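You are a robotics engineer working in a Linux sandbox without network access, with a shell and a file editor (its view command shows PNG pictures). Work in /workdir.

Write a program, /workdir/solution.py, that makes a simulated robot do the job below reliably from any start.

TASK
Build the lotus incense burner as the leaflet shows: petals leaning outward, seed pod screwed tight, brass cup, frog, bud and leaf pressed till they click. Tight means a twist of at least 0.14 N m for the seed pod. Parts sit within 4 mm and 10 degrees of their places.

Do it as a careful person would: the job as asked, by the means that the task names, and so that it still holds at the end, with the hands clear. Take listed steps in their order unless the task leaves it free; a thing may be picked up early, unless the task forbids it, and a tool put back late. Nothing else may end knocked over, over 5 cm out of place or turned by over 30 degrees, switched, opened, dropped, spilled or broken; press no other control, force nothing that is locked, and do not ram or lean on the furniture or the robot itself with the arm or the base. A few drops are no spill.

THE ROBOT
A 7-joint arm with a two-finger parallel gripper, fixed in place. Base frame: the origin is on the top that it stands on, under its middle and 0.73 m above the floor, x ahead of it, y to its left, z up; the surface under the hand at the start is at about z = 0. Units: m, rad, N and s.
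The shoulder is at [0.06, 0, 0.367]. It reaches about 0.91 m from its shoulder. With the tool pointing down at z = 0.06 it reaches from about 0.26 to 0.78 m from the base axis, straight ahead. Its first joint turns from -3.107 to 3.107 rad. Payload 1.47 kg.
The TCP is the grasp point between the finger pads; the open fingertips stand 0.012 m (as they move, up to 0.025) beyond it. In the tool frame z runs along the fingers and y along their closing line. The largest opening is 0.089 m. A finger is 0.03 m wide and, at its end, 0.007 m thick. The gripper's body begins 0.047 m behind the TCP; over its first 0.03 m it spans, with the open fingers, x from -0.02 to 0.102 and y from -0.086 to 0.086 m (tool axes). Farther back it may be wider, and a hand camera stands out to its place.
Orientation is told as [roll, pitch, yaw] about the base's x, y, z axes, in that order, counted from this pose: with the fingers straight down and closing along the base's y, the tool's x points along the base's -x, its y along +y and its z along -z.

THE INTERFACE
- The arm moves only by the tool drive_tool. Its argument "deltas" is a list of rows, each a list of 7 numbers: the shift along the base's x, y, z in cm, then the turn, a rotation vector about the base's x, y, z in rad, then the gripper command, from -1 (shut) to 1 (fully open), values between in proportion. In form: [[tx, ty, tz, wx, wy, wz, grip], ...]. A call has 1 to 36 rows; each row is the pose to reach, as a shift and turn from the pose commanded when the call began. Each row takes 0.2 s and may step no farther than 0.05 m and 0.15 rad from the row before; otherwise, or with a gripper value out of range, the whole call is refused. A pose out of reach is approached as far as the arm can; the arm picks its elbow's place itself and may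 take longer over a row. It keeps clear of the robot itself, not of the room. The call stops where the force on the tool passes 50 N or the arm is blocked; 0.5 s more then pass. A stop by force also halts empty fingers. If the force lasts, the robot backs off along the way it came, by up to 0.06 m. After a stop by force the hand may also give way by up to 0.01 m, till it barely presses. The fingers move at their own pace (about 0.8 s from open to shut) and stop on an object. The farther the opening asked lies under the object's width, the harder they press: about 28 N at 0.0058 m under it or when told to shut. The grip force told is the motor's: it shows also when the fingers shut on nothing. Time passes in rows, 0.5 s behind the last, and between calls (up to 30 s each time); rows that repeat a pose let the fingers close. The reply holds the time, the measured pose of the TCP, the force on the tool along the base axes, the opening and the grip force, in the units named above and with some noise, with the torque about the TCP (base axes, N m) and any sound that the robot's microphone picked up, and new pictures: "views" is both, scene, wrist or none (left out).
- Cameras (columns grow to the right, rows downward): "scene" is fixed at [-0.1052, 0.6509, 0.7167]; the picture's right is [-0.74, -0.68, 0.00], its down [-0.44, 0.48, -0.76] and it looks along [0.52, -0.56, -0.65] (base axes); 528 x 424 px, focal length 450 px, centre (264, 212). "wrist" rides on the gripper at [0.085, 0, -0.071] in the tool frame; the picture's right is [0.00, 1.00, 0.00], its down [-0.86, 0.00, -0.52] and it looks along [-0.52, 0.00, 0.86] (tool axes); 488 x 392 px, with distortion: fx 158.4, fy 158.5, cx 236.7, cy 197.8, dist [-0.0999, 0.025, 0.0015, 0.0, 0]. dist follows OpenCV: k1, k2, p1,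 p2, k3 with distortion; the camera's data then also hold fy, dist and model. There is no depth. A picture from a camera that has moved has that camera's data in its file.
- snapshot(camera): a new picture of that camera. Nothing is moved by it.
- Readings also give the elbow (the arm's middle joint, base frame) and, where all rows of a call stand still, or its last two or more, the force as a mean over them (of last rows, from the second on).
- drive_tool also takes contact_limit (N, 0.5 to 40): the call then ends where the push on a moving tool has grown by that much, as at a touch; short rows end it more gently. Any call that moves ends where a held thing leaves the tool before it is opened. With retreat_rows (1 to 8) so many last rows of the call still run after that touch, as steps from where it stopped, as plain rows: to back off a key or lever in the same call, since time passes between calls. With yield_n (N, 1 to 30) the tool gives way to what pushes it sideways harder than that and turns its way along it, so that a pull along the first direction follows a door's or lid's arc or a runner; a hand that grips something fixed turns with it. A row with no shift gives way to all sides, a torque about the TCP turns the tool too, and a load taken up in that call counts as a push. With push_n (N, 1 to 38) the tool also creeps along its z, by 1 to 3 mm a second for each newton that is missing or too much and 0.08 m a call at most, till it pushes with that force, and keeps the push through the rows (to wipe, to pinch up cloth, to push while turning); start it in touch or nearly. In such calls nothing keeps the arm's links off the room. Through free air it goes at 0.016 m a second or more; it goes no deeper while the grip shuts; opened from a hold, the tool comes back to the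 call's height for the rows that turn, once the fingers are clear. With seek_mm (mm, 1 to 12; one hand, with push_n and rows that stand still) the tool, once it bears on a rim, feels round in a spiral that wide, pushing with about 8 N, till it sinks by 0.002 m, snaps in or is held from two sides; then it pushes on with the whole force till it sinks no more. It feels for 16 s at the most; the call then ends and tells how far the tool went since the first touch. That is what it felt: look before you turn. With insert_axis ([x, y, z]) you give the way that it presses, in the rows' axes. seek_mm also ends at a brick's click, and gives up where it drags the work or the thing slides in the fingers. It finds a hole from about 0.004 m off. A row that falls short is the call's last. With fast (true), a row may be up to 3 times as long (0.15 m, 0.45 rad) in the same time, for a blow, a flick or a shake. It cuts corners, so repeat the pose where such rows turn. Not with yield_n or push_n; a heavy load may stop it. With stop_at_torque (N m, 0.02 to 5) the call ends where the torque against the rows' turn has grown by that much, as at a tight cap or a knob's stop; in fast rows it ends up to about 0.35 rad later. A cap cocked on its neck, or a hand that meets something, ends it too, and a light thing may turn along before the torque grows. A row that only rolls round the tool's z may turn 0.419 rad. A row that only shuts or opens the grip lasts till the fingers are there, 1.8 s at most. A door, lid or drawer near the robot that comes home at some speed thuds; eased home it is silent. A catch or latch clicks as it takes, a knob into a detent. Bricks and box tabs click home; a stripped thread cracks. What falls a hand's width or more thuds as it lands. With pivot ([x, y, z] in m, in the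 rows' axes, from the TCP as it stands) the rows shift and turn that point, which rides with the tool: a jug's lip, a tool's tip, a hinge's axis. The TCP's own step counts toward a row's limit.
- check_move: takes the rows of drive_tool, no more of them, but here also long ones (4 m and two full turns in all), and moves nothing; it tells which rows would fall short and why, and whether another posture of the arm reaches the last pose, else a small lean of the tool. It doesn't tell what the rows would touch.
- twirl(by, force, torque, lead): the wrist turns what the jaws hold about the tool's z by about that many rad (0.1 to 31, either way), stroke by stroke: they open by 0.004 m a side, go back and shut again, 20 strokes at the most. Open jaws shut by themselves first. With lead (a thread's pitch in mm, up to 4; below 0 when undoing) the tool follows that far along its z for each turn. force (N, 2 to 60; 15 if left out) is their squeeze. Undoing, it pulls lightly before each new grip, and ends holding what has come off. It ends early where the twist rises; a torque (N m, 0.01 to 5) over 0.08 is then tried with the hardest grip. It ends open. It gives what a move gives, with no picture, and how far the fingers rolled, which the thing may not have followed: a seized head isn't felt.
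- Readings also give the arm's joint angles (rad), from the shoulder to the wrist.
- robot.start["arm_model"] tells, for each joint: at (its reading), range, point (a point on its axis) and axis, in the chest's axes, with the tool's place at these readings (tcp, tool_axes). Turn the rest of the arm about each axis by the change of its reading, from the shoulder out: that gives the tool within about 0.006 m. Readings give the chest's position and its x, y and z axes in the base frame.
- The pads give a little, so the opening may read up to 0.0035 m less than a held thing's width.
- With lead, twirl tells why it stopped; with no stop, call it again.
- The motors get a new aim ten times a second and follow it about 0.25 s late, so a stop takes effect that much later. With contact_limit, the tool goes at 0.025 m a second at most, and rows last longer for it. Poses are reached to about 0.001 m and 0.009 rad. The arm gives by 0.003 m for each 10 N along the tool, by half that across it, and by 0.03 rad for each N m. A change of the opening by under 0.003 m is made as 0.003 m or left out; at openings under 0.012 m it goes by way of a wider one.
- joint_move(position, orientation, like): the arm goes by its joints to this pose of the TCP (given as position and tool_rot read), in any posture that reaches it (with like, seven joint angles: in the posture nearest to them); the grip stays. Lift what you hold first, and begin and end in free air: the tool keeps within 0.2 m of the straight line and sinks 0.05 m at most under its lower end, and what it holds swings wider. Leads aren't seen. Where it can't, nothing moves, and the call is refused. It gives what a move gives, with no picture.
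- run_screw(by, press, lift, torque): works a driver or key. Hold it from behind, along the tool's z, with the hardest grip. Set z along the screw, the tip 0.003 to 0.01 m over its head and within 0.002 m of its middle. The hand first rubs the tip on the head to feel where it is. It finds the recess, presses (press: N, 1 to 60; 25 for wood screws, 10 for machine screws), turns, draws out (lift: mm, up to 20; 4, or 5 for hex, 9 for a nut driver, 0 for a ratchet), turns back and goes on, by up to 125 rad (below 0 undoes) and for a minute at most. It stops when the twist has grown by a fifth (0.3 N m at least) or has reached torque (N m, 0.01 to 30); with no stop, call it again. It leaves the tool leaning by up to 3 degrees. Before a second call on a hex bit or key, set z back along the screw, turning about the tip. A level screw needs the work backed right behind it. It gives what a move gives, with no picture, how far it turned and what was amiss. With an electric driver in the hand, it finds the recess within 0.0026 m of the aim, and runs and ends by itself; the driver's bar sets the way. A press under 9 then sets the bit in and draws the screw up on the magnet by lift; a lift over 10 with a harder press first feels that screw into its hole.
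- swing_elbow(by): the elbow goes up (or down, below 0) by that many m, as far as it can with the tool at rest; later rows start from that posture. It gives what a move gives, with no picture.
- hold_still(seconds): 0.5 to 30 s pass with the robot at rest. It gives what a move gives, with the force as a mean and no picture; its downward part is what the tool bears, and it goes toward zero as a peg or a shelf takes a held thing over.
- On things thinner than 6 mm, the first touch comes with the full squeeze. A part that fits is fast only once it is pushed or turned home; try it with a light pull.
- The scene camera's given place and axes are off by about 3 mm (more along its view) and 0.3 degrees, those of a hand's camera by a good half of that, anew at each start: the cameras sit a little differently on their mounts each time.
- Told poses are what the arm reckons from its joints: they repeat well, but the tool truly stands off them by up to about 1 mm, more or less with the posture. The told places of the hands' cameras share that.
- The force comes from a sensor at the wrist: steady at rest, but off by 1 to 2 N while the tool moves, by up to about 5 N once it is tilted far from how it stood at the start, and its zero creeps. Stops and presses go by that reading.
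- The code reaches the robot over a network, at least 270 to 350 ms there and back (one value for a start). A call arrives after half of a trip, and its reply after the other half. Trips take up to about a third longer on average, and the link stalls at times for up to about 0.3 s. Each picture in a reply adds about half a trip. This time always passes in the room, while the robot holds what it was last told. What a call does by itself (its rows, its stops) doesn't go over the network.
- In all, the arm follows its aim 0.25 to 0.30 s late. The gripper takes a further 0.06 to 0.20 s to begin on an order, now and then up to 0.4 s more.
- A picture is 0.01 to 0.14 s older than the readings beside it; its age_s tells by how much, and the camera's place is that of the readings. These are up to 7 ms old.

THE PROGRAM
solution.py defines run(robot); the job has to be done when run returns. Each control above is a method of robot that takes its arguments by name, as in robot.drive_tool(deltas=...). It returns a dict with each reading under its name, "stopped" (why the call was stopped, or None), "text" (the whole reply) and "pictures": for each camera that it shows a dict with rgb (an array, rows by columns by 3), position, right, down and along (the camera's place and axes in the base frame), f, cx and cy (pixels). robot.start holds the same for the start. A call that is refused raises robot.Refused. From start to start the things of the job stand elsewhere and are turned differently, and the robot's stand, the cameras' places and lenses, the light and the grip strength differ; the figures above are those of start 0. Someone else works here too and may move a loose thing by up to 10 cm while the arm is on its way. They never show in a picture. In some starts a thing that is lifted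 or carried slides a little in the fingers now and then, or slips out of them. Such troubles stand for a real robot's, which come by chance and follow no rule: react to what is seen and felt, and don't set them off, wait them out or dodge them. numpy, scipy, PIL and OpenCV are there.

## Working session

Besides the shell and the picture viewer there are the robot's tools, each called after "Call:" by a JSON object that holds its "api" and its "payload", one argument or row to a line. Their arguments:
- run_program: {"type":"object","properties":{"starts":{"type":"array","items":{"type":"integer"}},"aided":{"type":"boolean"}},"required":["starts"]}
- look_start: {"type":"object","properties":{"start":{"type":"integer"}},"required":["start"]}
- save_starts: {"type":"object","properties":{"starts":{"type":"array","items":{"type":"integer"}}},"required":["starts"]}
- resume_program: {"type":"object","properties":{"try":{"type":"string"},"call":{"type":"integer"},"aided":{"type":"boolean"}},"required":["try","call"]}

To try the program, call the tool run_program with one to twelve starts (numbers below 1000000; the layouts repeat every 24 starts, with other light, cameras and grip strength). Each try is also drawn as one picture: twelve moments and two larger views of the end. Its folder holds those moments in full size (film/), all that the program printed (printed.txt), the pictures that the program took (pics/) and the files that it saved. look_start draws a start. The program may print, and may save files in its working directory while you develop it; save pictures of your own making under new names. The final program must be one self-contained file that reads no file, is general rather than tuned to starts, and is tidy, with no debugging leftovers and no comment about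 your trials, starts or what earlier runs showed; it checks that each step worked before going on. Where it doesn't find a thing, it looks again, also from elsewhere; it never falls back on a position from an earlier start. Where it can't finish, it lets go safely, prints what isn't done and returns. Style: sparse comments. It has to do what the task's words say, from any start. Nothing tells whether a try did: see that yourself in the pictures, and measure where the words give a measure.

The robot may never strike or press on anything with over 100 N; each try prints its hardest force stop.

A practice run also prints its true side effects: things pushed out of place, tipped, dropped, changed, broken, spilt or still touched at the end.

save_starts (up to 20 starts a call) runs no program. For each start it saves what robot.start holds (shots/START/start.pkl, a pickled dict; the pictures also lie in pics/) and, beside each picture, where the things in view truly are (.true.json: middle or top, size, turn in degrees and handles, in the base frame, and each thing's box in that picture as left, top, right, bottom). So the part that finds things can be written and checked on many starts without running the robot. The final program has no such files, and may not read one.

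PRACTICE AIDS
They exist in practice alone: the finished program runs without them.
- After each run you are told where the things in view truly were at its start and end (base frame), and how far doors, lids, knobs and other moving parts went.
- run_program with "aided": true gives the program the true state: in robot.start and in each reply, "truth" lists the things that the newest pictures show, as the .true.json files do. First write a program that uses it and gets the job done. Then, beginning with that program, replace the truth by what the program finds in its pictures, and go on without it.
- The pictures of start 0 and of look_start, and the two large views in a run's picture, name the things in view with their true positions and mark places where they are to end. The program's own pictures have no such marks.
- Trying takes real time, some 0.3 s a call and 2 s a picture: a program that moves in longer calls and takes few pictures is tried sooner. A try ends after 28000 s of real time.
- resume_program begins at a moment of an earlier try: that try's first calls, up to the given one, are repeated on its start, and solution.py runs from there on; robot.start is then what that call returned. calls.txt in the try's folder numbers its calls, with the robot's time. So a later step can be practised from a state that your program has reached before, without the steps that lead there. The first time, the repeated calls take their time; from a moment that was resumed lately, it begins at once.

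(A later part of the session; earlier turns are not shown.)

```bash
cd /workdir && cat src/50_hand.py src/65_clutter.py
```

```text
WIDEST = 0.089
CAMERA = frame(np.array([(0, 1, 0), (-0.8555, 0, -0.5178), (-0.5178, 0, 0.8555)]).T, (0.085, 0, -0.071))


def fingertip(opening):
    return np.sqrt((55 * MM) ** 2 - (opening / 2 - 9 * MM) ** 2) - 29.7 * MM


def hand_blocks(inner, outer):
    """The hand as blocks (x from, x to, |y| from, |y| to, z to) that reach back along the tool without end."""
    a, b, tip = inner / 2 / MM, outer / 2 / MM, fingertip(inner) / MM
    return MM * np.array([(-15, 15, a, b + 7, tip), (-15, 15, a, b + 12, tip - 18), (-17, 17, a, b + 24, tip - 37),
                          (-19, 19, a, b + 40, tip - 51), (-23, 23, -1, 56, -45), (-40, 40, -1, 52, -75),
                          (20, 84, -1, 23, -66), (80, 117, -1, 23, -57), (-58, 0, -1, 25, -88)])


def block_corners(blocks):
    return np.vstack([lattice(b[:2], (-b[3], b[3]), (b[4], -0.1)) for b in blocks])


class HandField:
    """Distances to the hand with its fingers anywhere between two openings, on a grid of 1 mm in the tool's frame."""
    LOW, HIGH, FAR = np.array([-80, 0, -170]), np.array([145, 115, 52]), 20 * MM

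    def __init__(self, inner, outer):
        blocks = hand_blocks(inner, outer)
        self.corners = block_corners(blocks)
        x, y, z = (np.arange(a, b + 1, dtype='f4') * np.float32(MM) for a, b in zip(self.LOW, self.HIGH))
        best = np.full((len(x), len(y), len(z)), self.FAR ** 2, 'f4')
        for x0, x1, y0, y1, z1 in blocks.astype('f4'):
            dx, dy, dz = ((v - np.clip(v, a, b)) ** 2 for v, a, b in ((x, x0, x1), (y, y0, y1), (z, -0.15, z1)))
            np.minimum(best, dx[:, None, None] + dy[:, None] + dz, out=best)
        self.grid = np.sqrt(best).astype('f2')

    def room(self, points, offsets):
        """The least distance of the points (tool's frame) from the hand, moved by each of the offsets."""
        points = np.round(np.c_[points[:, 0], np.abs(points[:, 1]), points[:, 2]] / MM).astype('i4') - self.LOW
        top = self.HIGH - self.LOW
        points = points[((points >= 0) & (points <= top)).all(1)]
        points = points[self.grid[tuple(points.T)] < 0.99 * self.FAR]
        moved = np.clip(points - np.round(offsets / MM).astype('i4')[:, None], 0, top)
        return self.grid[moved[..., 0], moved[..., 1], moved[..., 2]].min(1, initial=self.FAR)


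def own_body(foot):
    """Points on the robot's mounting plate and column, and on the post beside them."""
    plate = lattice(np.arange(-140, 141, 10), np.arange(-135, 216, 10), (0, 35, 70, 85, 100)) * MM
    angle, height = lattice(np.arange(0, 6.28, 0.25), np.arange(0.1, 0.9, 0.015)).T
    column = polar(angle, 0.066, height)[height < 0.44] + foot
    return np.vstack([plate, column]), polar(angle, 0.04, height) + (-0.09, 0.16, 0)


class Space:
    """What stands about, as points above a flat top; snags are tool poses at which something went wrong."""

    def __init__(self, chain, fine=(), rough=(), ground=None, snags=()):
        self.chain, self.ground, self.snags = chain, ground, snags
        body, post = own_body(chain.foot)
        self.fine, self.rough = np.vstack([np.zeros((0, 3)), *fine]), np.vstack([body, post, *rough])
        self.own, self.others = cKDTree(body), cKDTree(np.vstack([thinned(self.fine, 8 * MM), post, *rough]))

    def hand_room(self, T, offsets, field):
        """For poses close together and each offset: the hand's room to things, also when raised, and to the ground."""
        corners = put(T, (field.corners[field.corners[:, 2] > -0.09] + offsets[:, None]).reshape(-1, 3))
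        floor = (corners[..., 2] - self.ground(corners)).reshape(len(T), len(offsets), -1).min(-1)
        room, centre = np.zeros(floor.shape), T[:, :3, 3].mean(0)
        far = norm(self.fine - centre, axis=1)
        fine = np.vstack([self.fine[far < 0.05], thinned(self.fine[(far >= 0.05) & (far < 0.2)], 4 * MM)])
        fine = fine[(fine[:, 2] > self.ground(fine) + 0.5 * MM) | (fine[:, 2] > self.ground(centre[None]) + 2 * MM)]
        coarse = thinned(fine, 4 * MM)
        fine = np.vstack([fine] + [(coarse - h * UP)[coarse[:, 2] > h] for h in (0.01, 0.022, 0.04)])
        rough = self.rough[norm(self.rough - centre, axis=1) < 0.22]
        for i in np.flatnonzero(floor.max(1) > 0):
            near, clutter = (field.room(put(inv(T[i]), points), offsets) for points in (fine, rough))
            room[i] = np.minimum(near, clutter - 4 * MM)
        return room, floor

    def arm_room(self, q):
        balls = self.chain.balls(q)
        room = np.minimum(self.others.query(balls, distance_upper_bound=0.15)[0], balls[..., 2]) - BALLS
        own = self.own.query(balls[:, 4:], distance_upper_bound=0.15)[0] - BALLS[4:]
        return np.minimum(room.min(1), own.min(1))

    def travel_room(self, q, opening, load):
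        """Free room around arm, hand and load in postures q, roughly."""
        T = self.chain.forward(q)[0]
        tip, half = fingertip(opening), opening / 2
        points = np.vstack([block_corners(hand_blocks(opening, opening)[[0, 3, 7]]), load,
                            lattice([0], (-half, 0, half), (tip, 0, -0.03)), [(0.06, 0, -0.07)]])
        points = put(T, points)
        room = np.minimum(self.others.query(points, distance_upper_bound=0.1)[0], points[..., 2] - 0.03)
        room = np.minimum(room, self.own.query(points, distance_upper_bound=0.1)[0])
        return np.minimum(room.min(1), self.arm_room(q) + 0.01)

    def postures(self, T, near):
        """For each pose the best posture and its cost, which is infinite where there is none."""
        best, costs = np.zeros((len(T), 7)), np.full(len(T), np.inf)
        chain = self.chain
        starts = [np.tile(near, (len(T), 1))]
        starts += [chain.seeds(T, swing, flip) for swing, flip in SWINGS]
        for seed in starts:
            q, done = chain.solve(T, seed)
            i = np.flatnonzero(done)
            if not len(i):
                continue
            q, room = q[i], self.arm_room(q[i])
            slack = np.minimum(q - chain.low, chain.high - q).min(1)
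            cost = (0.5 * np.abs(q[:, 2]) + 0.35 * np.abs(q[:, 4]) + 0.12 * np.abs(q - near).max(1)
                    + 1.5 * (q[:, 5] < 0) + 3 * np.maximum(0.35 - np.abs(q[:, 5]), 0)
                    + 4 * np.maximum(0.35 - slack, 0) + 3 * np.maximum(1.0 - q[:, 3], 0)
                    + 40 * np.maximum(0.045 - room, 0))
            better = (room > 0.012) & (cost < costs[i])
            best[i[better]], costs[i[better]] = q[better], cost[better]
        return best, costs

    def approaches(self, T, raised, near):
        """For each pose the posture at its raised pose from which to go there, and the cost of that."""
        q, cost = self.postures(T, near)
        above, done = self.chain.solve(raised, q)
        done &= (np.abs(above - q).max(1) < 0.9) & (self.arm_room(above) > 0.012)
        for snag in self.snags:
            alike = np.exp(-(norm(rotvec(T @ inv(snag)), axis=1) / 0.35) ** 2)
            cost += (0.5 + 2 * alike) * (norm(T[:, :3, 3] - snag[:3, 3], axis=1) < 0.025)
        return above, np.where(done, cost, np.inf)

    def hides(self, point, T):
        """Whether something stands between the point and the camera at each tool pose."""
        rays = unit(put(T, [CAMERA[:3, 3]]) - point) * np.arange(0.014, 0.08, 0.005)[:, None]
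        return self.others.query(point + rays, distance_upper_bound=0.01)[0].min(1) < 5 * MM


SWINGS = ((0, False), (0.6, False), (-0.6, False), (1.2, False), (-1.2, False), (0.7, True), (-0.7, True))


class Hand:
    """The robot's calls, with the commanded pose kept track of."""

    def __init__(self, robot):
        self.robot, self.chain = robot, Chain(robot.start)
        self.opening, self.load, self.clicks = WIDEST, np.zeros((0, 3)), 0
        self.random = np.random.default_rng(0)
        self.note(robot.start)
        self.aim = self.at

    def note(self, reply):
        self.reply = reply
        self.at = frame(Rotation.from_euler('xyz', reply['tool_rot']).as_matrix() @ TOOL_DOWN, reply['position'])
        self.q, self.width = np.array(reply['joint angles']), reply['grip_width']
        self.force = np.array(reply['contact_force'])
        heard = [line for line in reply.get('text', '').split('\n') if line.startswith('heard')]
        self.clicks += any('snap' in line or 'click' in line for line in heard)
        return reply

    def rows(self, path):
        grip = np.clip(2 * self.opening / WIDEST - 1, -1, 1)
        return [[*(100 * (T[:3, 3] - self.aim[:3, 3])).tolist(), *rotvec(T @ inv(self.aim)).tolist(), float(grip)]
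                for T in path]

    def call(self, control, **arguments):
        try:
            return self.note(control(**arguments))
        except self.robot.Refused as refusal:
            raise Setback(f'the robot refuses ({refusal})')

    def drive(self, path, **options):
        reply = self.call(self.robot.drive_tool, deltas=self.rows(path), **options)
        self.aim = self.at if reply['stopped'] or 'short' in reply['text'] else path[-1]
        return reply

    def line(self, goal, speed):
        far, turn = gap(self.aim, goal)
        count = int(np.clip(np.ceil(max(far / (0.2 * speed), turn / 0.1)), 1, 34))
        return list(between(self.aim, goal, np.arange(1, count + 1) / count))

    def move(self, goal, speed=0.1, **options):
        return self.drive(self.line(goal, speed) + [goal], **options)

    def can_move(self, *goals):
        return 'every row is in reach' in self.robot.check_move(deltas=self.rows(goals))['text']

    def grip(self, opening):
        self.opening = opening
        self.drive([self.aim] * 4)

    def jump(self, T, q):
        angles = Rotation.from_matrix(T[:3, :3] @ TOOL_DOWN).as_euler('xyz')
        self.call(self.robot.joint_move, position=T[:3, 3].tolist(), orientation=angles.tolist(), like=q.tolist())
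        self.aim = T
        if self.reply['stopped'] or gap(self.at, T)[0] > 8 * MM:
            self.aim = self.at
            raise Setback('the arm was stopped on its way')

    def route(self, goal, space):
        """Postures that lead to the goal through free air."""
        ends = space.travel_room(np.array([self.q, goal]), self.opening, self.load)

        def is_free(route, room):
            q = np.vstack([np.linspace(a, b, int(np.abs(b - a).max() / 0.05) + 3) for a, b in zip(route, route[1:])])
            away = np.stack([np.abs(q - end).max(1) for end in (self.q, goal)], 1)
            needed = np.minimum((ends - 4 * MM + 0.06 * away).min(1), room)
            return (space.travel_room(q, self.opening, self.load) >= needed).all()

        def raised(q, by, inward=2):
            T = self.chain.forward(q[None])[0]
            out = T[0, :3, 3] * LEVEL - self.chain.foot
            return self.chain.solve(shift(by * UP + inward * by * (0.4 * unit(out) - out)) @ T, q[None])[0][0]

        def ways(detours):
            middle, low, high = (self.q + goal) / 2, self.chain.low + 0.3, self.chain.high - 0.3
            yield []
            for h in (0.06, 0.15):
                yield [raised(middle, h)]
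            for inward, h in lattice((0, 2), (0.08, 0.16, 0.26)):
                yield [raised(self.q, h, inward), raised(goal, h, inward)]
            for _ in range(detours):
                via = np.clip(middle + self.random.normal(0, 0.4, 7), low, high)
                yield [raised(self.q, 0.12, 0), raised(via, 0.2), raised(goal, 0.12, 0)]

        for room, detours in ((0.04, 0), (0.025, 30), (0.014, 60)):
            for way in ways(detours):
                if is_free([self.q, *way, goal], room):
                    return [self.q, *way, goal]
        raise Setback('no free way for the arm')

    def legs(self, a, b):
        """Splits a joint move till the tool keeps near its straight line."""
        path = self.chain.forward(np.linspace(a, b, 9))[0][:, :3, 3]
        bow = norm(path - np.linspace(path[0], path[-1], 9), axis=1).max()
        if bow < 0.14 and path[:, 2].min() > min(path[0, 2], path[-1, 2]) - 0.03:
            return [b]
        return self.legs(a, (a + b) / 2) + self.legs((a + b) / 2, b)

    def travel(self, T, q, space):
        route = self.route(q, space)
        stops = [stop for a, b in zip(route, route[1:]) for stop in self.legs(a, b)]
        for stop in stops[:-1]:
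            self.jump(self.chain.forward(stop[None])[0][0], stop)
        self.jump(T, q)

    def face(self, target, eyes, space, limit=0.02):
        """Takes the camera to the handiest of the given places, with the target in its free view."""
        rays = unit(np.asarray(target) - np.atleast_2d(eyes))
        turns = unit(np.cross(UP, rays + (1e-6, 0, 0))) * np.arccos(rays[:, 2:])
        sights = pose(turns, np.atleast_2d(eyes))[:, None, None] @ yawed(np.arange(0, 360, 30) * DEG)[:, None]
        T = (sights @ pose(np.outer((-8 * DEG, -22 * DEG), (1, 0, 0))) @ inv(CAMERA)).reshape(-1, 4, 4)
        T = T[T[:, 2, 2] < -0.5]
        q, cost = space.postures(T, self.q)
        cost += 0.25 * np.abs(q - self.q).max(1) + 1.5 * (1 + T[:, 2, 2])
        cost[space.travel_room(q, self.opening, self.load) < limit] = np.inf
        for i in np.argsort(cost)[:4]:
            if np.isfinite(cost[i]):
                try:
                    self.travel(T[i], q[i], space)
                    return True
                except Setback:
                    continue
        return False


class Clutter:
    """Room that the pictures have not shown to be empty, as a grid of cells over the top."""
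    STEP = 8 * MM

    def __init__(self, world):
        self.world = world
        side, heights = np.arange(-0.72, 0.72, self.STEP), np.arange(0.006, 0.165, self.STEP)
        cells = lattice(side, side, heights) + world.dish.T[:3, 3] * LEVEL
        self.shape, self.cells = (len(side), len(side), len(heights)), cells.astype('f4')
        self.beyond = world.outside(cells[::len(heights)]).reshape(len(side), -1) > 0.01
        self.unknown = np.flatnonzero(world.in_reach(cells))
        self.votes = np.zeros(len(self.unknown), int)
        self.points = np.zeros((0, 3))

    def clear_pixels(self, view):
        world = self.world
        clear = view.paint(TOP, 0.7) > 0.45
        for fixture in [world.dish, *world.racks]:
            clear |= (drawn(view, [(fixture.shape, fixture.T)]) > 0) & (view.paint(fixture.shape.paints[0], 0.7) > 0.3)
        known = world.covers() + [(HUB, world.dish.T), (LEAFLET, world.leaflet), (PLATE, np.eye(4))]
        clear |= cv2.dilate(drawn(view, known), np.ones((5, 5), 'u1')) > 0
        clear = cv2.morphologyEx(clear.astype('u1'), cv2.MORPH_OPEN, np.ones((3, 3), 'u1'))
        return cv2.morphologyEx(clear, cv2.MORPH_CLOSE, np.ones((7, 7), 'u1')) > 0

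    def carve(self, views):
        """One clear view empties a cell among the things of the job; beyond them the views vote."""
        for view in views:
            cells, eye = self.cells[self.unknown], view.T[:3, 3]
            at, behind = view.pixels(cells), cover_masks(view, self.world.covers(), eye - UP, 9) + 0.07
            seen = view.shows(cells, at) & (norm(cells - eye, axis=1) < view.read(behind, at))
            furniture = cv2.morphologyEx((view.paint(TEAK, 0.7) > 0.4).astype('u1'), cv2.MORPH_OPEN, np.ones((19, 19)))
            clear = view.read(self.clear_pixels(view), at) | (view.read(furniture, at) > 0) & (cells[:, 2] > 0.04)
            weight = np.where(self.beyond.ravel()[self.unknown // self.shape[2]], 3, 20)
            votes = np.minimum(self.votes + seen * np.where(clear, -weight, 1), 8)
            self.unknown, self.votes = self.unknown[votes > -5], votes[votes > -5]
        solid = np.zeros(self.shape, bool)
        solid.flat[self.unknown[self.votes >= 0]] = True
        labels = ndimage.label(solid, np.ones((3, 3, 3)))[0]
        standing = np.intersect1d(labels[..., :4], np.flatnonzero(np.bincount(labels.ravel()) > 5))
        solid &= np.isin(labels, standing)
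        self.points = self.cells[(solid & ~ndimage.binary_erosion(solid)).ravel()].astype(float)

    def space(self, but=None):
        """Everything that stands about but that part."""
        world = self.world
        board = put(world.lens.board, lattice([-0.002], np.arange(-0.21, 0.211, 0.007), np.arange(0, 0.302, 0.007)))
        base = put(world.leaflet, lattice(np.arange(0, 0.19, 0.01), (-0.2, 0.2), [0.01]))
        wall = put(world.wall, lattice([0], np.arange(-0.9, 0.9, 0.02), np.arange(0, 0.9, 0.02)))
        things = world.covers(but) + [(fixture.shape, fixture.T) for fixture in [world.dish, *world.racks]]
        return Space(world.chain, [put(T, shape.points) for shape, T in things], [self.points, board, base, wall],
                     world.ground, world.snags)
```

```bash
cd /workdir && cat src/60_world.py src/75_scout.py
```

```text
# ---------------------------------------------------------------- what stands where

class Fixture:
    """The dish or a rack; edges is the shape by which it is located."""

    def __init__(self, shape, edges, T):
        self.shape, self.edges, self.T = shape, edges, T


class Site:
    """A part's seat in a fixture. The hand sinks it by depth from the opening to T; from there it falls home."""

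    def __init__(self, fixture, seat, depth, fall=0.0):
        self.fixture, self.seat, self.depth, self.fall = fixture, seat, depth, fall

    @property
    def home(self):
        return self.fixture.T @ self.seat if self.fixture else self.seat

    @property
    def T(self):
        return shift(self.fall * UP) @ self.home


class Part:
    def __init__(self, kind, T, merit, support):
        self.kind, self.T, self.merit, self.support = kind, T, merit, support
        self.site, self.troubles = None, 0

    @property
    def heart(self):
        return put(self.T, self.kind.heart)


class World:
    def __init__(self, chain, lens):
        self.chain, self.lens = chain, lens
        self.random = np.random.default_rng(1)
        self.racks, self.parts, self.snags, self.haunts = [], [], [], []
        self.dish = self.leaflet = self.wall = None

    def peaks(self, views, paint, size, heights, centre, span, step, known=()):
        """Places where a patch of that paint may be, the likeliest first."""
        side = np.arange(-span, span + step / 2, step)
        points = lattice(side, side, heights) + centre * LEVEL
        score, free = np.zeros(len(points)), self.in_reach(points)
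        score[free] = votes(views, paint, points[free], size, known)
        score = score.reshape(len(side), len(side), -1)
        best = score.max(-1)
        top = (best == ndimage.maximum_filter(best, max(int(0.6 * size / step), 3))) & (best > 0.04)
        places = points.reshape(score.shape + (3,))[(*np.nonzero(top), score.argmax(-1)[top])]
        return places[np.argsort(-best[top])]

    def ground(self, points):
        height = np.zeros(points.shape[:-1])
        for rack in self.racks:
            local = np.abs(put(inv(rack.T), points))
            height[(local[..., 0] < 0.105) & (local[..., 1] < 0.11)] = RACK_TOP
        if self.dish is not None:
            local = put(inv(self.dish.T), points)[..., :2] / MM
            for at, radius, z in (((0, 0), 118, 10), ((0, 0), 57, 27), ((0, 0), 35, 41),
                                  (GREEN_SOCKET, 10, 25), (PINK_SOCKET, 10, 25)):
                height[norm(local - at, axis=-1) < radius] = z * MM
        return height

    def find_patch(self, views, paint, place, border):
        """The level pose near the place at which the border has that paint just inside it but not outside."""
        inner, outer = (border + by * unit(border * LEVEL) for by in (-0.012, 0.012))

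        def merit(poses, _):
            return sum(sign * v.read(v.paint(paint, 1.5), v.pixels(put(poses, points))).mean(1)
                       for v in views for sign, points in ((1, inner), (-1, outer)))

        T = shift((place + self.random.normal(0, 0.035, (600, 3))) * LEVEL) @ yawed(np.arange(600.0))
        return climb(merit, T, (0, 0, 0), [(s * MM * LEVEL, s * 0.01 * UP) for s in (12, 8, 5, 3, 2, 1)],
                     self.random, 6)[0]

    def find_dish(self, views, centre, span):
        best = None
        covers = self.covers(seated=False)
        for place in self.peaks(views, GLAZE, 0.2, [0.012], centre, span, 0.015)[:4]:
            near = nearest_views(views, place, 3)
            if not near:
                continue
            T = self.find_patch(near, GLAZE, place, polar(np.arange(0, 6.28, 0.2), 0.119, 0.013))
            turned = T @ yawed(np.arange(0, 360, 1.0) * DEG)
            score = sum(v.read(v.paint(paint, 1.5), v.pixels(put(turned, [(*np.multiply(at, MM), 0.023)])))[:, 0]
                        for v in near for paint, at in ((GREEN, GREEN_SOCKET), (PINK, PINK_SOCKET)))
            T = turned[ndimage.gaussian_filter1d(score, 3, mode='wrap').argmax()]
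            T, _, support = fit(HUB, T, spread(T, 4 * MM, 0.3 * MM, 0.002, 0.04), near, (4, 3, 2, 2),
                                covers + self.seated_at(T), slack=2 * MM)
            if support > 0.35 and score.max() > 0.4 and (best is None or support > best[0]):
                best = support, T

    def calibrate(self, views):
        """Finds the camera's true seat on the hand, together with the dish."""
        centre = self.dish.T[:3, 3]
        views = [v for v in nearest_views(views, centre, 12) if unit(v.T[:3, 3] - centre)[2] > 0.6]
        for slack, reaches in ((2 * MM, (5, 4, 3, 2)), (0.25 * MM, (4, 3, 2, 2, 1.5, 1.5))):
            self.dish.T = fit(HUB, self.dish.T, spread(self.dish.T, 4 * MM, 0.3 * MM, 0.002, 0.03), views, reaches,
                              slack=slack, calibrate=slack < MM)[0]

    def find_racks(self, views):
        found = []
        for place in self.peaks(views, WOOD, 0.2, [RACK_TOP], self.dish.T[:3, 3], 0.45, 0.015)[:3]:
            near = nearest_views(views, place, 4)
            if not near or any(norm(place - rack.T[:3, 3]) < 0.15 for rack in found):
                continue
            rough, options = self.find_patch(near, WOOD, place, PINK_RACK.meshes[0][-2]), []
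            for shape, slots in ((PINK_RACK, PINK_SLOTS), (WHITE_RACK, WHITE_SLOTS)):
                for T in rough @ yawed(np.arange(4) * np.pi / 2):
                    T, _, support = fit(shape, T, spread(T, 0.01, 0.3 * MM, 0.002, 0.1), near, (6, 4, 2))
                    middles = put(T, slots[:, :3, 3])
                    dark = np.mean([np.clip(-v.read(v.tones(), v.pixels(middles))[:, 2], 0, 1) for v in near])
                    options.append((support + 0.3 * dark, support, Fixture(shape, shape, T)))
            _, support, rack = max(options, key=lambda option: option[0])
            if support > 0.35 and np.divide(*likeness(rack.shape, rack.T[None], near, 0))[0] > 0.3:
                found.append(rack)
        return found

    def move_fixture(self, fixture, T):
        fixture.T = T
        for part in self.parts:
            if part.site:
                part.T = part.site.home

    def find_line(self, views, inner, outer, poses, turn):
        """The pose at which the inner points are most clearly brighter than the outer ones."""
        def merit(poses, stage):
            score = 0
            for view in views:
                level = view.kept('level', lambda: np.log(cv2.blur(view.rgb.mean(-1), (3, 3)) + 10))
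                a, b = view.pixels(put(poses, inner)), view.pixels(put(poses, outer))
                step = np.clip(view.read(level, a) - view.read(level, b), -0.3, 0.45)
                plain = view.read(view.paint(TOP), b) + 0.3
                score += (step * plain * ~view.read(view.hand_mask(), a) * ~view.read(view.hand_mask(), b)).mean(1)
            return score
        steps = [(s * MM * LEVEL, s * turn * UP) for s in (12, 10, 8, 6, 4, 3, 2, 1)]
        return climb(merit, poses, (0, 0, 0), steps, self.random, 10)[0]

    def find_leaflet(self, views):
        """The leaflet's board, which faces the dish, and the wall behind it."""
        self.lens.board = None
        count, across, up = 4000, np.linspace(-0.2, 0.2, 15), np.linspace(0.01, 0.13, 5)
        away = heading(self.dish.T[:3, 3] - self.chain.foot) + self.random.uniform(-1.3, 1.3, count)
        places = self.random.uniform((0.13, -0.12, 0), (0.36, 0.12, 0), (count, 3))
        poses = shift(self.dish.T[:3, 3]) @ yawed(away) @ pose(at=places)
        sides = lattice([0], (-1, 1), up)
        board = pitched(28.5 * DEG)
        inner = put(board, np.vstack([lattice([0], across, [0.007]), sides * (1, 0.203, 1)]))
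        outer = np.vstack([lattice([-0.012], across, [0]), put(board, sides * (1, 0.222, 1))])
        T = self.find_line(views, inner, outer, poses, 0.005)
        self.leaflet = fit(LEAFLET, T, spread(T, 0.01, 0.5 * MM, 0.003, 0.04), nearest_views(views, T[:3, 3], 6),
                           (6, 4, 3, 2))[0]
        self.lens.board = self.leaflet @ pitched(28.5 * DEG)
        along = np.r_[-0.5:-0.24:0.03, 0.26:0.5:0.03]
        poses = self.leaflet @ shift(self.random.uniform((0.15, 0, 0), (0.26, 0, 0), (300, 3)))
        poses = poses @ yawed(self.random.uniform(-0.08, 0.08, 300))
        self.wall = self.find_line(views, lattice([0], along, [0.012]), lattice([-0.01], along, [0]), poses, 0.002)

    def seated_at(self, dish):
        return [(p.kind.shape, dish @ p.site.seat) for p in self.parts if self.is_built_in(p)]

    def is_built_in(self, part):
        return part.site is not None and part.site.fixture is self.dish

    def loose(self, kind=None):
        return [part for part in self.parts if kind in (None, part.kind) and not self.is_built_in(part)]

    def covers(self, but=None, seated=True):
        return [(p.kind.shape, p.T) for p in self.parts if p is not but and (seated or not self.is_built_in(p))]

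    def search(self, kind, place, views, wide=4 * MM, guess=None, but=None):
        """The part of that kind about that place that fits the views best, at rest or in any pose."""
        shape, count, random = kind.shape, 500, self.random
        hull = thinned(shape.hull, 6 * MM)
        scale = shape.size * views[0].focal[0] / norm(place - views[0].T[:3, 3])

        def merit(poses, stage):
            lowest = put(poses, hull)[..., 2].min(1)
            blur = round(0.06 * scale + 0.5) if stage < 0.4 else 0.7
            return likeness(shape, poses, views, blur, self.ground)[0] + 8 * np.minimum(lowest + 1.5 * MM, 0)

        def alike(A, B):
            points = [(0, 0, 0), 2 * shape.centre] if kind.round else hull
            return norm(put(A, points) - put(B, points), axis=1).mean() < 0.12 * shape.size

        def best(poses, free, most, handicap):
            steps = [(s * (0.3 * MM + 0.015 * shape.size) * (1 if free else LEVEL), s * 0.04 * (1 if free else UP))
                     for s in (5, 5, 4, 3, 3, 2, 2, 1.5, 1)[::1 if free else 2]]
            tried = []
            for T in climb(merit, poses, kind.heart, steps, random, 24 if free else 6):
                if len(tried) < most and not any(alike(T, other) for other in tried):
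                    tried.append(T)
                    doubt = spread(T, 3 * MM, *((3 * MM, 0.15) if free else (0.4 * MM, 0.025)), 0.15)
                    found.append(self.refine(kind, T, doubt, views, (3, 3, 2, 1.5), but))
                    found[-1].merit -= handicap

        found, turns = [], yawed(random.uniform(0, 2 * np.pi, count))
        places = place + random.normal(0, wide, (count, 3))
        for rank, T in enumerate(kind.rests(self.ground(place[None])[0])):
            if abs(put(T, kind.heart)[2] - place[2]) < 0.02 + 3 * wide:
                best(shift(places[:150] * LEVEL) @ turns[:150] @ T, False, 1 if kind.round else 2, 0.04 * min(rank, kind.spins))
        tilts = pose(random.normal(0, (0.3, 1.0, 0), (count, 3)) + (0, 0.5 * kind.lies.max(), 0))
        best(shift(places) @ turns @ tilts @ shift(-kind.heart), True, 4, 0.1 if kind.spins else 0.02)
        if guess is not None:
            found.append(self.refine(kind, guess, spread(guess, 3 * MM, 1 * MM, 0.05, 0.15), views, (3, 3, 2, 1.5), but))
        return max(found, key=lambda part: part.merit)

    def refine(self, kind, T, doubt, views, reaches, but=None):
        def ground(points):
            height = self.ground(points)
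            for other in self.parts:
                if self.is_built_in(other) and (other.kind, kind) in ((POD, CUP), (CUP, CONE)):
                    top = other.T[2, 3] + other.kind.shape.hull[:, 2].max()
                    height[norm((points - other.T[:3, 3]) * LEVEL, axis=-1) < 0.012] = top
            return height

        shape, covers = kind.shape, self.covers(but)
        T, _, support = fit(shape, T, doubt, views, reaches, covers, ground)
        score, total = likeness(shape, T[None], views, 0, ground)
        merit = support + np.clip(score[0] / total[0], -0.5, 1) - np.mean([halo(shape, T, v, covers) for v in views])
        return Part(kind, T, merit / 2 + 40 * min(put(T, shape.hull)[:, 2].min() + 2 * MM, 0), support)

    def in_reach(self, points):
        free = norm(points - self.chain.foot, axis=-1) < 0.82
        free &= (np.abs(points[..., :2] - (0, 0.04)) > (0.14, 0.175)).any(-1)
        if self.wall is not None:
            x, y, z = put(inv(self.leaflet), points).T
            free &= (put(inv(self.wall), points)[..., 0] < 0) & ~((x > 0.55 * z) & (np.abs(y) < 0.21))
        return free

    def outside(self, points):
        """How far the points lie outside the part of the top on which the things of the job stand."""
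        corners = [put(fixture.T, fixture.shape.hull) for fixture in [self.dish, *self.racks]]
        planes = ConvexHull(np.vstack(corners + self.haunts)[:, :2]).equations
        return (points[..., :2] @ planes[:, :2].T + planes[:, 2]).max(-1)

    def discover(self, kind, views, wanted, centre=None, span=0.62):
        """Adds parts of that kind that the views show, till there are enough good ones."""
        size = 2 * norm(np.ptp(kind.shape.meshes[0].reshape(-1, 3), axis=0)) / 3
        heights = [0.008, 0.02, 0.034, 0.048] + [0.075, 0.09, 0.105] * (kind in (BUD, LEAF))
        centre, tried, doubtful, good = self.dish.T[:3, 3] if centre is None else centre, [], [], []
        for _ in range(3):
            known, before = self.covers() + [(HUB, self.dish.T)], len(good)
            places = self.peaks(views, kind.shape.paints[0], size, heights, centre, span, max(size / 6, 4 * MM), known)
            for place in places[:wanted + 6]:
                near = nearest_views(views, place, 3)
                if not near or any(norm(place - other) < 0.008 for other in tried):
                    continue
                tried.append(place)
                part = self.search(kind, place, near, 0.12 * size + 2 * MM)
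                least = 0.35 if self.outside(part.heart) < 0.11 else 0.72 if kind is CUP else 0.5
                if part.merit > max(least, 0.6) and self.is_new(part):
                    good.append(part)
                    self.parts.append(part)
                    self.haunts.append(part.heart)
                elif part.merit > least:
                    doubtful.append(part)
                if len(good) == wanted:
                    return good
            if len(good) == before:
                break
        for part in sorted(doubtful, key=lambda part: -part.merit):
            if len(good) < wanted and self.is_new(part):
                good.append(part)
                self.parts.append(part)
        return good

    def is_new(self, part):
        return all(norm(part.heart - other.heart) > 0.014 for other in self.parts)


# ---------------------------------------------------------------- looking about

class Scout:
    """Takes the camera about and keeps the world up to date."""

    def __init__(self, hand):
        self.hand, self.lens = hand, Lens()
        self.world, self.clutter = World(hand.chain, self.lens), None

    def picture(self, reply=None):
        reply = reply or self.hand.drive([self.hand.aim], views='wrist')
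        return View(reply['pictures']['wrist'], self.lens, self.hand.width)

    def look(self, target, eyes, space):
        return [self.picture()] if self.hand.face(target, eyes, space) else []

    def look_down(self, spot, height, space):
        out = (spot - self.hand.chain.foot) * LEVEL
        eye = self.hand.chain.foot + unit(out) * np.clip(norm(out), 0.28, 0.6) + height * UP
        return self.look(spot, eye, space) or self.look(spot, eye - 0.08 * unit(out) + 0.04 * UP, space)

    def look_round(self, target, space, turn=0.0):
        """Two close views from opposite sides."""
        out = heading(target - self.hand.chain.foot) + turn
        views = []
        for side in (1, -1):
            for angles, radius, height in (((70, 90, 110), 0.11, 0.22), ((50, 90, 130, 155), 0.11, 0.28)):
                view = self.look(target, target + polar(out + side * np.multiply(angles, DEG), radius, height), space)
                if view:
                    views += view
                    break
        return views

    def sweep(self, spots, height, space):
        """Views down on the spots, which are given as seen from the dish toward the wall."""
        world, foot = self.world, self.hand.chain.foot
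        spots = put(shift(world.dish.T[:3, 3]) @ yawed(heading(world.wall[:3, 0])), [(*spot, 0) for spot in spots])
        spots = spots[np.argsort(heading(spots - foot))][::1 if self.hand.q[0] < 0 else -1]
        return [view for spot in spots if 0.2 < norm(spot - foot) < 0.9 for view in self.look_down(spot, height, space)]

    def balance(self, views):
        self.lens.light = table_colour(views)
        for view in views:
            view.cache.clear()

    def survey(self):
        world, foot, space = self.world, self.hand.chain.foot, Space(self.hand.chain)
        views, T = [], None
        for angle in (0, 50, -50, 100, -100, 25, -25):
            views += self.look_down(foot + polar(angle * DEG, 0.32), 0.42, space)
            if views:
                self.balance(views)
                T = world.find_dish(views, foot, 0.6)
            if T is not None:
                break
        else:
            raise Setback('the dish is nowhere to be seen')
        world.dish = Fixture(DISH, HUB, T)
        for angle, radius in ((40, 0.42), (0, 0.4), (-40, 0.42)):
            views += self.look_down(foot + polar(heading(T[:3, 3] - foot) + angle * DEG, radius), 0.41, space)
        self.balance(views)
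        world.calibrate(views)
        world.find_leaflet(views)
        self.clutter = Clutter(world)
        space = self.clutter.space()
        views += self.sweep([(-0.16, 0.24), (-0.16, -0.24), (0.14, 0.3), (0.14, -0.3), (-0.12, 0.48), (-0.12, -0.48),
                             (0.18, 0.5), (0.18, -0.5)], 0.37, space)
        views += self.look_round(T[:3, 3] + 0.04 * UP, space)
        self.balance(views)
        world.calibrate(views)
        world.find_leaflet(views)
        world.racks = world.find_racks(views)
        for kind, count in ((POD, 1), (BUD, 1), (LEAF, 1), (FROG, 1), (PINK_PETAL, 5), (WHITE_PETAL, 5), (CUP, 1),
                            (CONE, 1)):
            world.discover(kind, views, count)
            for view in views:
                view.cache.clear()
        self.clutter = Clutter(world)
        self.clutter.carve(views)
        return views

    def search_for(self, kind, near=None):
        """Looks for a missing part: about the place where it was lost, then all over, from other places each time."""
        world = self.world
        for attempt in range(-2 if near is not None else 0, 3):
            space = self.clutter.space()
            if attempt < 0:
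                views = self.look_round(near * LEVEL + 0.05 * UP, space, attempt + 2)
                views += self.look_down(near * LEVEL, 0.34, space)
                found = views and world.discover(kind, views, 1, near, 0.25)
            else:
                spots = lattice((-0.2, 0.14), (-0.5, -0.28, 0, 0.28, 0.5)) + world.random.uniform(-0.07, 0.07, (10, 2))
                views = self.sweep(spots, world.random.uniform(0.3, 0.38), space)
                found = views and world.discover(kind, views, 1)
            if found:
                self.clutter.carve(views)
                return
        raise Setback(f'the {kind.name} is nowhere to be seen')

    def find_again(self, fixture):
        world = self.world
        views = self.look_round(fixture.T[:3, 3] + 0.08 * UP, self.clutter.space())
        if fixture is world.dish:
            T = world.find_dish(views, fixture.T[:3, 3], 0.2)
        else:
            T = next((rack.T for rack in world.find_racks(views) if rack.shape is fixture.shape), None)
        if T is not None:
            world.move_fixture(fixture, T)

    def see_fixture(self, fixture, views, wide=False):
        doubt = spread(fixture.T, (4 if wide else 1) * MM, 1 * MM, 0.002, 0.03 if wide else 0.006)
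        T, _, support = fit(fixture.edges, fixture.T, doubt, views, (5, 3, 2, 1.5) if wide else (2, 1.5),
                            self.world.covers(), slack=(0.02 if len(views) == 1 else 0.25) * MM)
        if support > 0.35:
            self.world.move_fixture(fixture, T)
        return support > 0.35

    def update(self, part, views):
        """Finds a loose part anew in the views; if it isn't about where it was, the world forgets it."""
        world = self.world
        seen = world.refine(part.kind, part.T, spread(part.T, 3 * MM, 1 * MM, 0.05, 0.15), views, (3, 3, 2, 1.5), part)
        if seen.merit < 0.8:
            seen = world.search(part.kind, part.heart, views, 3 * MM, part.T, part)
        if seen.merit < 0.5 and seen.support < 0.62:
            world.parts.remove(part)
            world.discover(part.kind, views, 1, part.heart, 0.16)
            return False
        part.T, part.merit, part.site = seen.T, seen.merit, None
        return True

    def inspect(self, part):
        """Looks closely at a part and its neighbours; returns the views."""
        world, place = self.world, part.heart
        views = self.look_round(place, self.clutter.space(), 0.5 * (part.troubles - 1))
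        if not views:
            raise Setback(f'no view of the {part.kind.name}')
        if not self.update(part, views):
            raise Setback(f'the {part.kind.name} is not where it was')
        for other in world.loose():
            if other is not part and norm(other.heart - place) < 0.1 and len(nearest_views(views, other.heart, 2)) > 1:
                self.update(other, views)
        self.clutter.carve(views)
        return views

    def measure(self, part, site, views):
        """Where the views show a part that was left at a site, or None."""
        self.see_fixture(site.fixture, views, True)
        T = site.home
        seen = self.world.refine(part.kind, T, spread(T, 1.5 * MM, 2 * MM, 0.07, 0.07), views, (4, 3, 2, 1.5), part)
        return seen.T if seen.support > 0.45 else None
```

```bash
cd /workdir && cat src/70_plan.py
```

```text
# ---------------------------------------------------------------- choosing grips

def lead_in(T):
    """The poses by way of which the hand comes to T: raised, then drawn back."""
    back = T @ shift(0, 0, -0.04)
    return shift(0.045 * UP) @ back, back


def squared_up(kind, T, across=None):
    """A round part's pose, spun so that its y lies level, or along that line."""
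    if not kind.round or (across is None and abs(T[2, 2]) > 0.97):
        return T
    return T @ yawed(heading(T[:3, :3].T @ (np.cross(UP, T[:3, 2]) if across is None else across)) - np.pi / 2)


class Grips:
    """All ways to hold a kind of part: turns of the hand about the hold, each with a choice of spots on the pads."""

    def __init__(self, kind, hold, width):
        self.kind, self.hold, self.width = kind, hold, width
        by_tab = hold[2] < 0
        spins = np.arange(0, 360, 20) * DEG if kind.spins else np.array([0.0])
        leans = (np.arange(0, 181, 7.5) if kind.spins else np.arange(-120, 121, 6) + 180 * by_tab) * DEG
        spin, self.lean, side = lattice(spins, leans, (0, np.pi)).T
        self.turns = shift(self.hold) @ yawed(spin) @ pitched(self.lean) @ yawed(side) @ frame(TOOL_DOWN, (0, 0, 0))
        self.spins = len(spins) if kind.round else 1
        across, depth = lattice((0, 8, -8) if kind.spins else (0, 4, -4, 7, -7, 10, -10, 11, -11),
                                (2.5, 3.2, 4, 5, 6, 8, 11, 14)).T
        self.offsets = np.c_[across * MM, 0 * across, depth * MM - fingertip(self.width)]
        self.cost = 0.012 * np.maximum(9 - depth, 0) ** 2 + 0.003 * np.abs(across)
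        self.cost += (0.15 if kind.spins else 0.05) * np.maximum(np.abs(across) - 6, 0)
        self.turn_cost = 0.3 * np.abs(self.lean - np.pi * by_tab)
        if not kind.spins and not by_tab:
            eye = unit(put(self.turns, [CAMERA[:3, 3] - (0, 0, 0.015)])[:, 0] - kind.hold)
            self.turn_cost += np.exp(-(np.arccos(eye @ unit(kind.shape.meshes[0][-1, 0])) / (22 * DEG)) ** 2)
        self.wide = min(self.width + 9 * MM, WIDEST)
        self.taking, self.leaving = HandField(self.width, self.wide), HandField(self.width, self.width + 3 * MM)
        points, opened = kind.shape.points, HandField(self.wide, self.wide)
        side = np.abs(points[:, 1]) if not kind.spins else norm(points[:, :2], axis=1)
        wider = points[side > width / 2 + 1.5 * MM]
        own = [np.minimum(opened.room(put(inv(T), points), self.offsets), self.taking.room(put(inv(T), wider), self.offsets))
               for T in self.turns[:2 * len(leans)]]
        self.fits = np.tile(np.array(own) > 2.5 * MM, (len(spins), 1))

    def only(self, in_tool):
        """The one grip in which a part is held."""
        one = copy(self)
        one.turns = yawed(np.arange(self.spins) * 20 * DEG) @ inv(squared_up(self.kind, in_tool, np.eye(3)[1]))
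        one.lean = np.maximum(np.pi - tilt_of(one.turns) - 10 * DEG, 0)
        one.offsets, one.cost, one.turn_cost = np.zeros((1, 3)), np.zeros(1), np.zeros(self.spins)
        one.fits = np.ones((self.spins, 1), bool)
        return one

    def within(self, lean):
        return (np.abs(self.lean) <= lean + 1e-6)[:len(self.turns) // self.spins, None]

    def costs(self, T, space, near, field, allowed):
        """For the part at T the cost of each allowed grip, infinite where it can't be had, and the arm's postures."""
        poses, allowed = T @ self.turns, allowed & self.fits
        costs, postures = np.full(self.fits.shape, np.inf), np.zeros((len(poses), 7))
        i = np.flatnonzero(allowed.any(1) & (poses[:, 2, 2] < -0.2))
        if len(i):
            room, floor = space.hand_room(poses[i], self.offsets, field)
            free = allowed[i] & (room > 0.9 * MM) & (floor > -0.5 * MM)
            cost = 150 * np.maximum(6 * MM - room, 0) + 700 * np.maximum(2 * MM - room, 0)
            costs[i] = np.where(free, cost + 100 * np.maximum(3 * MM - floor, 0), np.inf)
            i = i[free.any(1)]
        if len(i):
            poses = poses[i] @ pose(at=self.offsets[(costs[i] + self.cost).argmin(1)])
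            postures[i], cost = space.approaches(poses, lead_in(poses)[0], near)
            cost += self.turn_cost[i] / 2 + 1.2 * space.hides(put(T, self.hold), poses)
            if field is self.leaving:
                cost += 50 * np.maximum(0.57 - unit(put(poses, [CAMERA[:3, 3]])[:, 0] - T[:3, 3])[:, 2], 0) ** 2
            costs[i] += cost[:, None]
        return costs, postures


class Options:
    """The grips that can be had on a part at one pose; a round part's spin is left free."""

    def __init__(self, grips, T, space, near, field, allowed=True):
        self.grips, self.T = grips, squared_up(grips.kind, T)
        allowed = np.broadcast_to(allowed, (len(grips.turns) // grips.spins, len(grips.offsets)))
        costs, self.postures = grips.costs(self.T, space, near, field, np.tile(allowed, (grips.spins, 1)))
        costs = costs.reshape(-1, *allowed.shape)
        self.costs, self.turn = costs.min(0), costs.argmin(0) * len(allowed) + np.arange(len(allowed))[:, None]
        self.open = np.isfinite(self.costs)

    def reach(self, grip):
        """The tool's pose in that grip, and the arm's posture on the way there."""
        turn = self.turn[grip]
        return self.T @ self.grips.turns[turn] @ shift(self.grips.offsets[grip[1]]), self.postures[turn]


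class Plan:
    """A grip that takes a part to a site, from where it is or else from the hand."""

    def __init__(self, take, leave, site, extra):
        costs = leave.costs + leave.grips.cost + (take.costs if take else 0)
        grip = np.unravel_index(costs.argmin(), costs.shape)
        self.cost, self.site, self.grips = costs.min() + extra, site, leave.grips
        self.take, self.leave = take and take.reach(grip), leave.reach(grip)


def cheapest(plans):
    return min(plans, key=lambda plan: plan.cost)


class Planner:
    """Finds the next move of a part toward the dish: straight there, into a rack for a new grip, or to a free spot."""

    def __init__(self, clutter, step, part, near):
        self.world, self.space, self.step, self.part, self.near = clutter.world, clutter.space(part), step, part, near
        self.kind, self.grips = part.kind, step.grips[0]
        self.ends = self.endings(self.grips)
        self.stands = None

    def taking(self, grips, T, allowed=True):
        return Options(grips, T, self.space, self.near, grips.taking, allowed)

    def leaving(self, grips, T, allowed=True):
        return Options(grips, T, self.space, self.near, grips.leaving, allowed)

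    def endings(self, grips):
        return [self.leaving(grips, site.T, grips.within(self.step.lean)) for site in self.step.sites]

    def direct(self, take, ends):
        """The best move into the dish, where the hardest seats come first."""
        return cheapest(Plan(take, end, site, -1.3 * min(best.costs.min(), 5))
                        for end, best, site in zip(ends, self.ends, self.step.sites))

    def is_free(self, T):
        points = put(T, thinned(self.kind.shape.points, 5 * MM))
        points = points[points[:, 2] > self.world.ground(points) + 8 * MM]
        return self.space.others.query(points)[0].min() > 7 * MM

    def holders(self):
        """The free slots or holes of the racks that take the part, each with the cost of going on from there."""
        if self.stands is None:
            seats = {(PINK_PETAL, PINK_RACK): PINK_SLOTS, (WHITE_PETAL, WHITE_RACK): WHITE_SLOTS}
            sites = [Site(rack, seat @ yawed(turn), TAB) for rack in self.world.racks
                     for seat in seats.get((self.kind, rack.shape), []) for turn in (0, np.pi)]
            sites += [Site(rack, shift(np.multiply((*hole, 3), MM)), 17 * MM) for rack in self.world.racks
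                      for shape, hole in ((PINK_RACK, PINK_HOLE), (WHITE_RACK, WHITE_HOLE))
                      if rack.shape is shape and self.kind in (BUD, LEAF)]
            others = [put(T, shape.points) for shape, T in self.world.covers(self.part)]
            ending, self.stands = np.any([end.open for end in self.ends], 0), []
            for site in sites:
                if self.is_free(site.T) and all(norm((p - site.T[:3, 3]) * LEVEL, axis=1).min() > 0.011 for p in others):
                    onward = self.direct(self.taking(self.grips, site.T, ending), self.ends).cost + 1.5
                    if np.isfinite(onward):
                        self.stands.append((site, self.leaving(self.grips, site.T), onward))
        return self.stands

    def short_way(self, take):
        """The best move to the dish or a rack."""
        return cheapest([self.direct(take, self.ends)]
                        + [Plan(take, stand, site, onward) for site, stand, onward in self.holders()])

    def room(self, places, above):
        """The level distance of the places from all that rises over that height."""
        things = np.vstack([self.space.rough, self.space.fine])
        return cKDTree(things[(things[:, 2] > above) & (things[:, 2] < 0.12)] * LEVEL).query(places * LEVEL)[0]

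    def spots(self, count):
        """Roomy flat places between the things of the job."""
        world, size = self.world, self.kind.shape.size
        side = np.arange(-0.5, 0.5, 0.015)
        places = lattice(side, side, [0]) + world.dish.T[:3, 3] * LEVEL
        places = places[(world.outside(places) < -0.02) & (norm(places - world.dish.T[:3, 3], axis=1) > 0.14)]
        places[:, 2] = world.ground(places)
        ring = places[:, None] + polar(np.arange(12) * np.pi / 6, size + 0.012)
        places = places[(world.ground(ring) == places[:, 2:]).all(1) & world.in_reach(places)]
        room = np.where(places[:, 2] > 0, self.room(places, RACK_TOP + MM), self.room(places, 2 * MM))
        merit = np.minimum(room, 0.1) - 0.3 * np.abs(norm(places - world.chain.foot, axis=1) - 0.42)
        chosen = []
        for i in np.argsort(-merit):
            if room[i] > size + 0.01 and all(norm(places[i] - other) > 0.07 for other in chosen):
                chosen.append(places[i])
        return chosen[:count]

    def restings(self, grips, take):
        """Plans that set the part down elsewhere; a petal may also be left to tip over onto its back."""
        kind, found = self.kind, []
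        ways = [[(tilt, tilt)] for tilt in kind.lies]
        if not kind.spins:
            ways[0] += [(tilt * DEG, kind.lies[0]) for tilt in (40, 95, 20, 110, 8, 120, 130)]
        for spot in self.spots(4) if take is None or take.open.any() else []:
            for way in ways:
                for turn in np.arange(0, 1 if kind.round and abs(np.sin(way[0][0])) < 0.1 else 360, 40) * DEG:
                    at = shift(spot) @ yawed(turn)
                    for left, rest in way:
                        site = Site(None, at @ kind.resting(left, 1.5 * MM), 0)
                        plan = Plan(take, self.leaving(grips, site.T, take.open if take else True), site, left != rest)
                        if np.isfinite(plan.cost):
                            again = [self.taking(other, at @ kind.resting(rest)) for other in self.step.grips]
                            longer = min(options.costs.min() for options in again) + 12 + 4 * abs(rest)
                            plan.cost += 2 + min(self.short_way(again[0]).cost, longer)
                            found.append(plan)
                            break
            if any(plan.cost < 9 for plan in found):
                break
        return found

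    def plan(self):
        """The best next move for the part from where it is."""
        take = self.taking(self.grips, self.part.T)
        best = self.direct(take, self.ends)
        if best.cost > 2 and take.open.any():
            best = self.short_way(take)
        for grips in self.step.grips:
            if best.cost > 7:
                best = cheapest([best, *self.restings(grips, self.taking(grips, self.part.T))])
        return best if np.isfinite(best.cost) else None

    def replan(self, grips, in_tool):
        """The best next move for the part as it is held."""
        grips = grips.only(in_tool)
        best = self.direct(None, self.endings(grips))
        if best.cost > 1:
            best = cheapest([best] + [Plan(None, self.leaving(grips, site.T), site, onward)
                                      for site, _, onward in self.holders()])
        if best.cost > 7:
            best = cheapest([best, *self.restings(grips, None)])
        return best if np.isfinite(best.cost) else None

    def drag(self):
        """How the shut fingers can draw a hemmed-in part into the open: tool pose, posture and shift."""
        world, heart, foot = self.world, self.part.heart, self.world.chain.foot
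        points = put(self.part.T, thinned(self.kind.shape.points, 4 * MM))
        floor = world.ground(points).min()
        touch = heart * LEVEL + points[norm((points - heart) * LEVEL, axis=1) < 0.012, 2].max() * UP
        shifts = polar(np.arange(0, 360, 15)[:, None] * DEG, np.arange(0, 0.056, 0.005))
        room = self.room(points + shifts[..., None, :], floor + 6 * MM).min(-1)
        merit = np.minimum(room, 0.03) - 0.1 * np.abs(norm(heart + shifts - foot, axis=-1) - 0.42)
        merit -= np.maximum(world.outside(heart + shifts), 0)
        merit[np.logical_or.accumulate(room < np.minimum(room[:, :1] - MM, 4 * MM), axis=1)] = -1
        shifts, merit = shifts[:, 3:].reshape(-1, 3), merit[:, 3:].ravel()
        for pull in shifts[np.argsort(-merit)[:(merit > -1).sum():4]][:6]:
            reach = self.reach_down(touch, 0, 30, pull)
            if reach:
                return *reach, pull
        return None

    def reach_down(self, point, opening, lean, onward):
        """The handiest tool pose with the fingertips at the point and room to go onward, and its posture."""
        turns = yawed(np.arange(0, 360, 15) * DEG)[:, None] @ pitched(np.arange(-lean, lean + 1, 10) * DEG)
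        turns, field = turns.reshape(-1, 4, 4), HandField(opening, opening)
        poses = shift(point) @ turns @ frame(TOOL_DOWN, (0, 0, 0)) @ shift(0, 0, -fingertip(opening))
        postures, costs = self.space.approaches(poses, lead_in(poses)[0], self.near)
        room = np.min([self.space.hand_room(shift(share * onward) @ poses, np.zeros((1, 3)), field)[0][:, 0]
                       for share in (0, 0.5, 1)], 0)
        costs = np.where(room > 2 * MM, costs + 8 * tilt_of(turns) + 200 * np.maximum(0.01 - room, 0), np.inf)
        return (poses[costs.argmin()], postures[costs.argmin()]) if np.isfinite(costs.min()) else None
```

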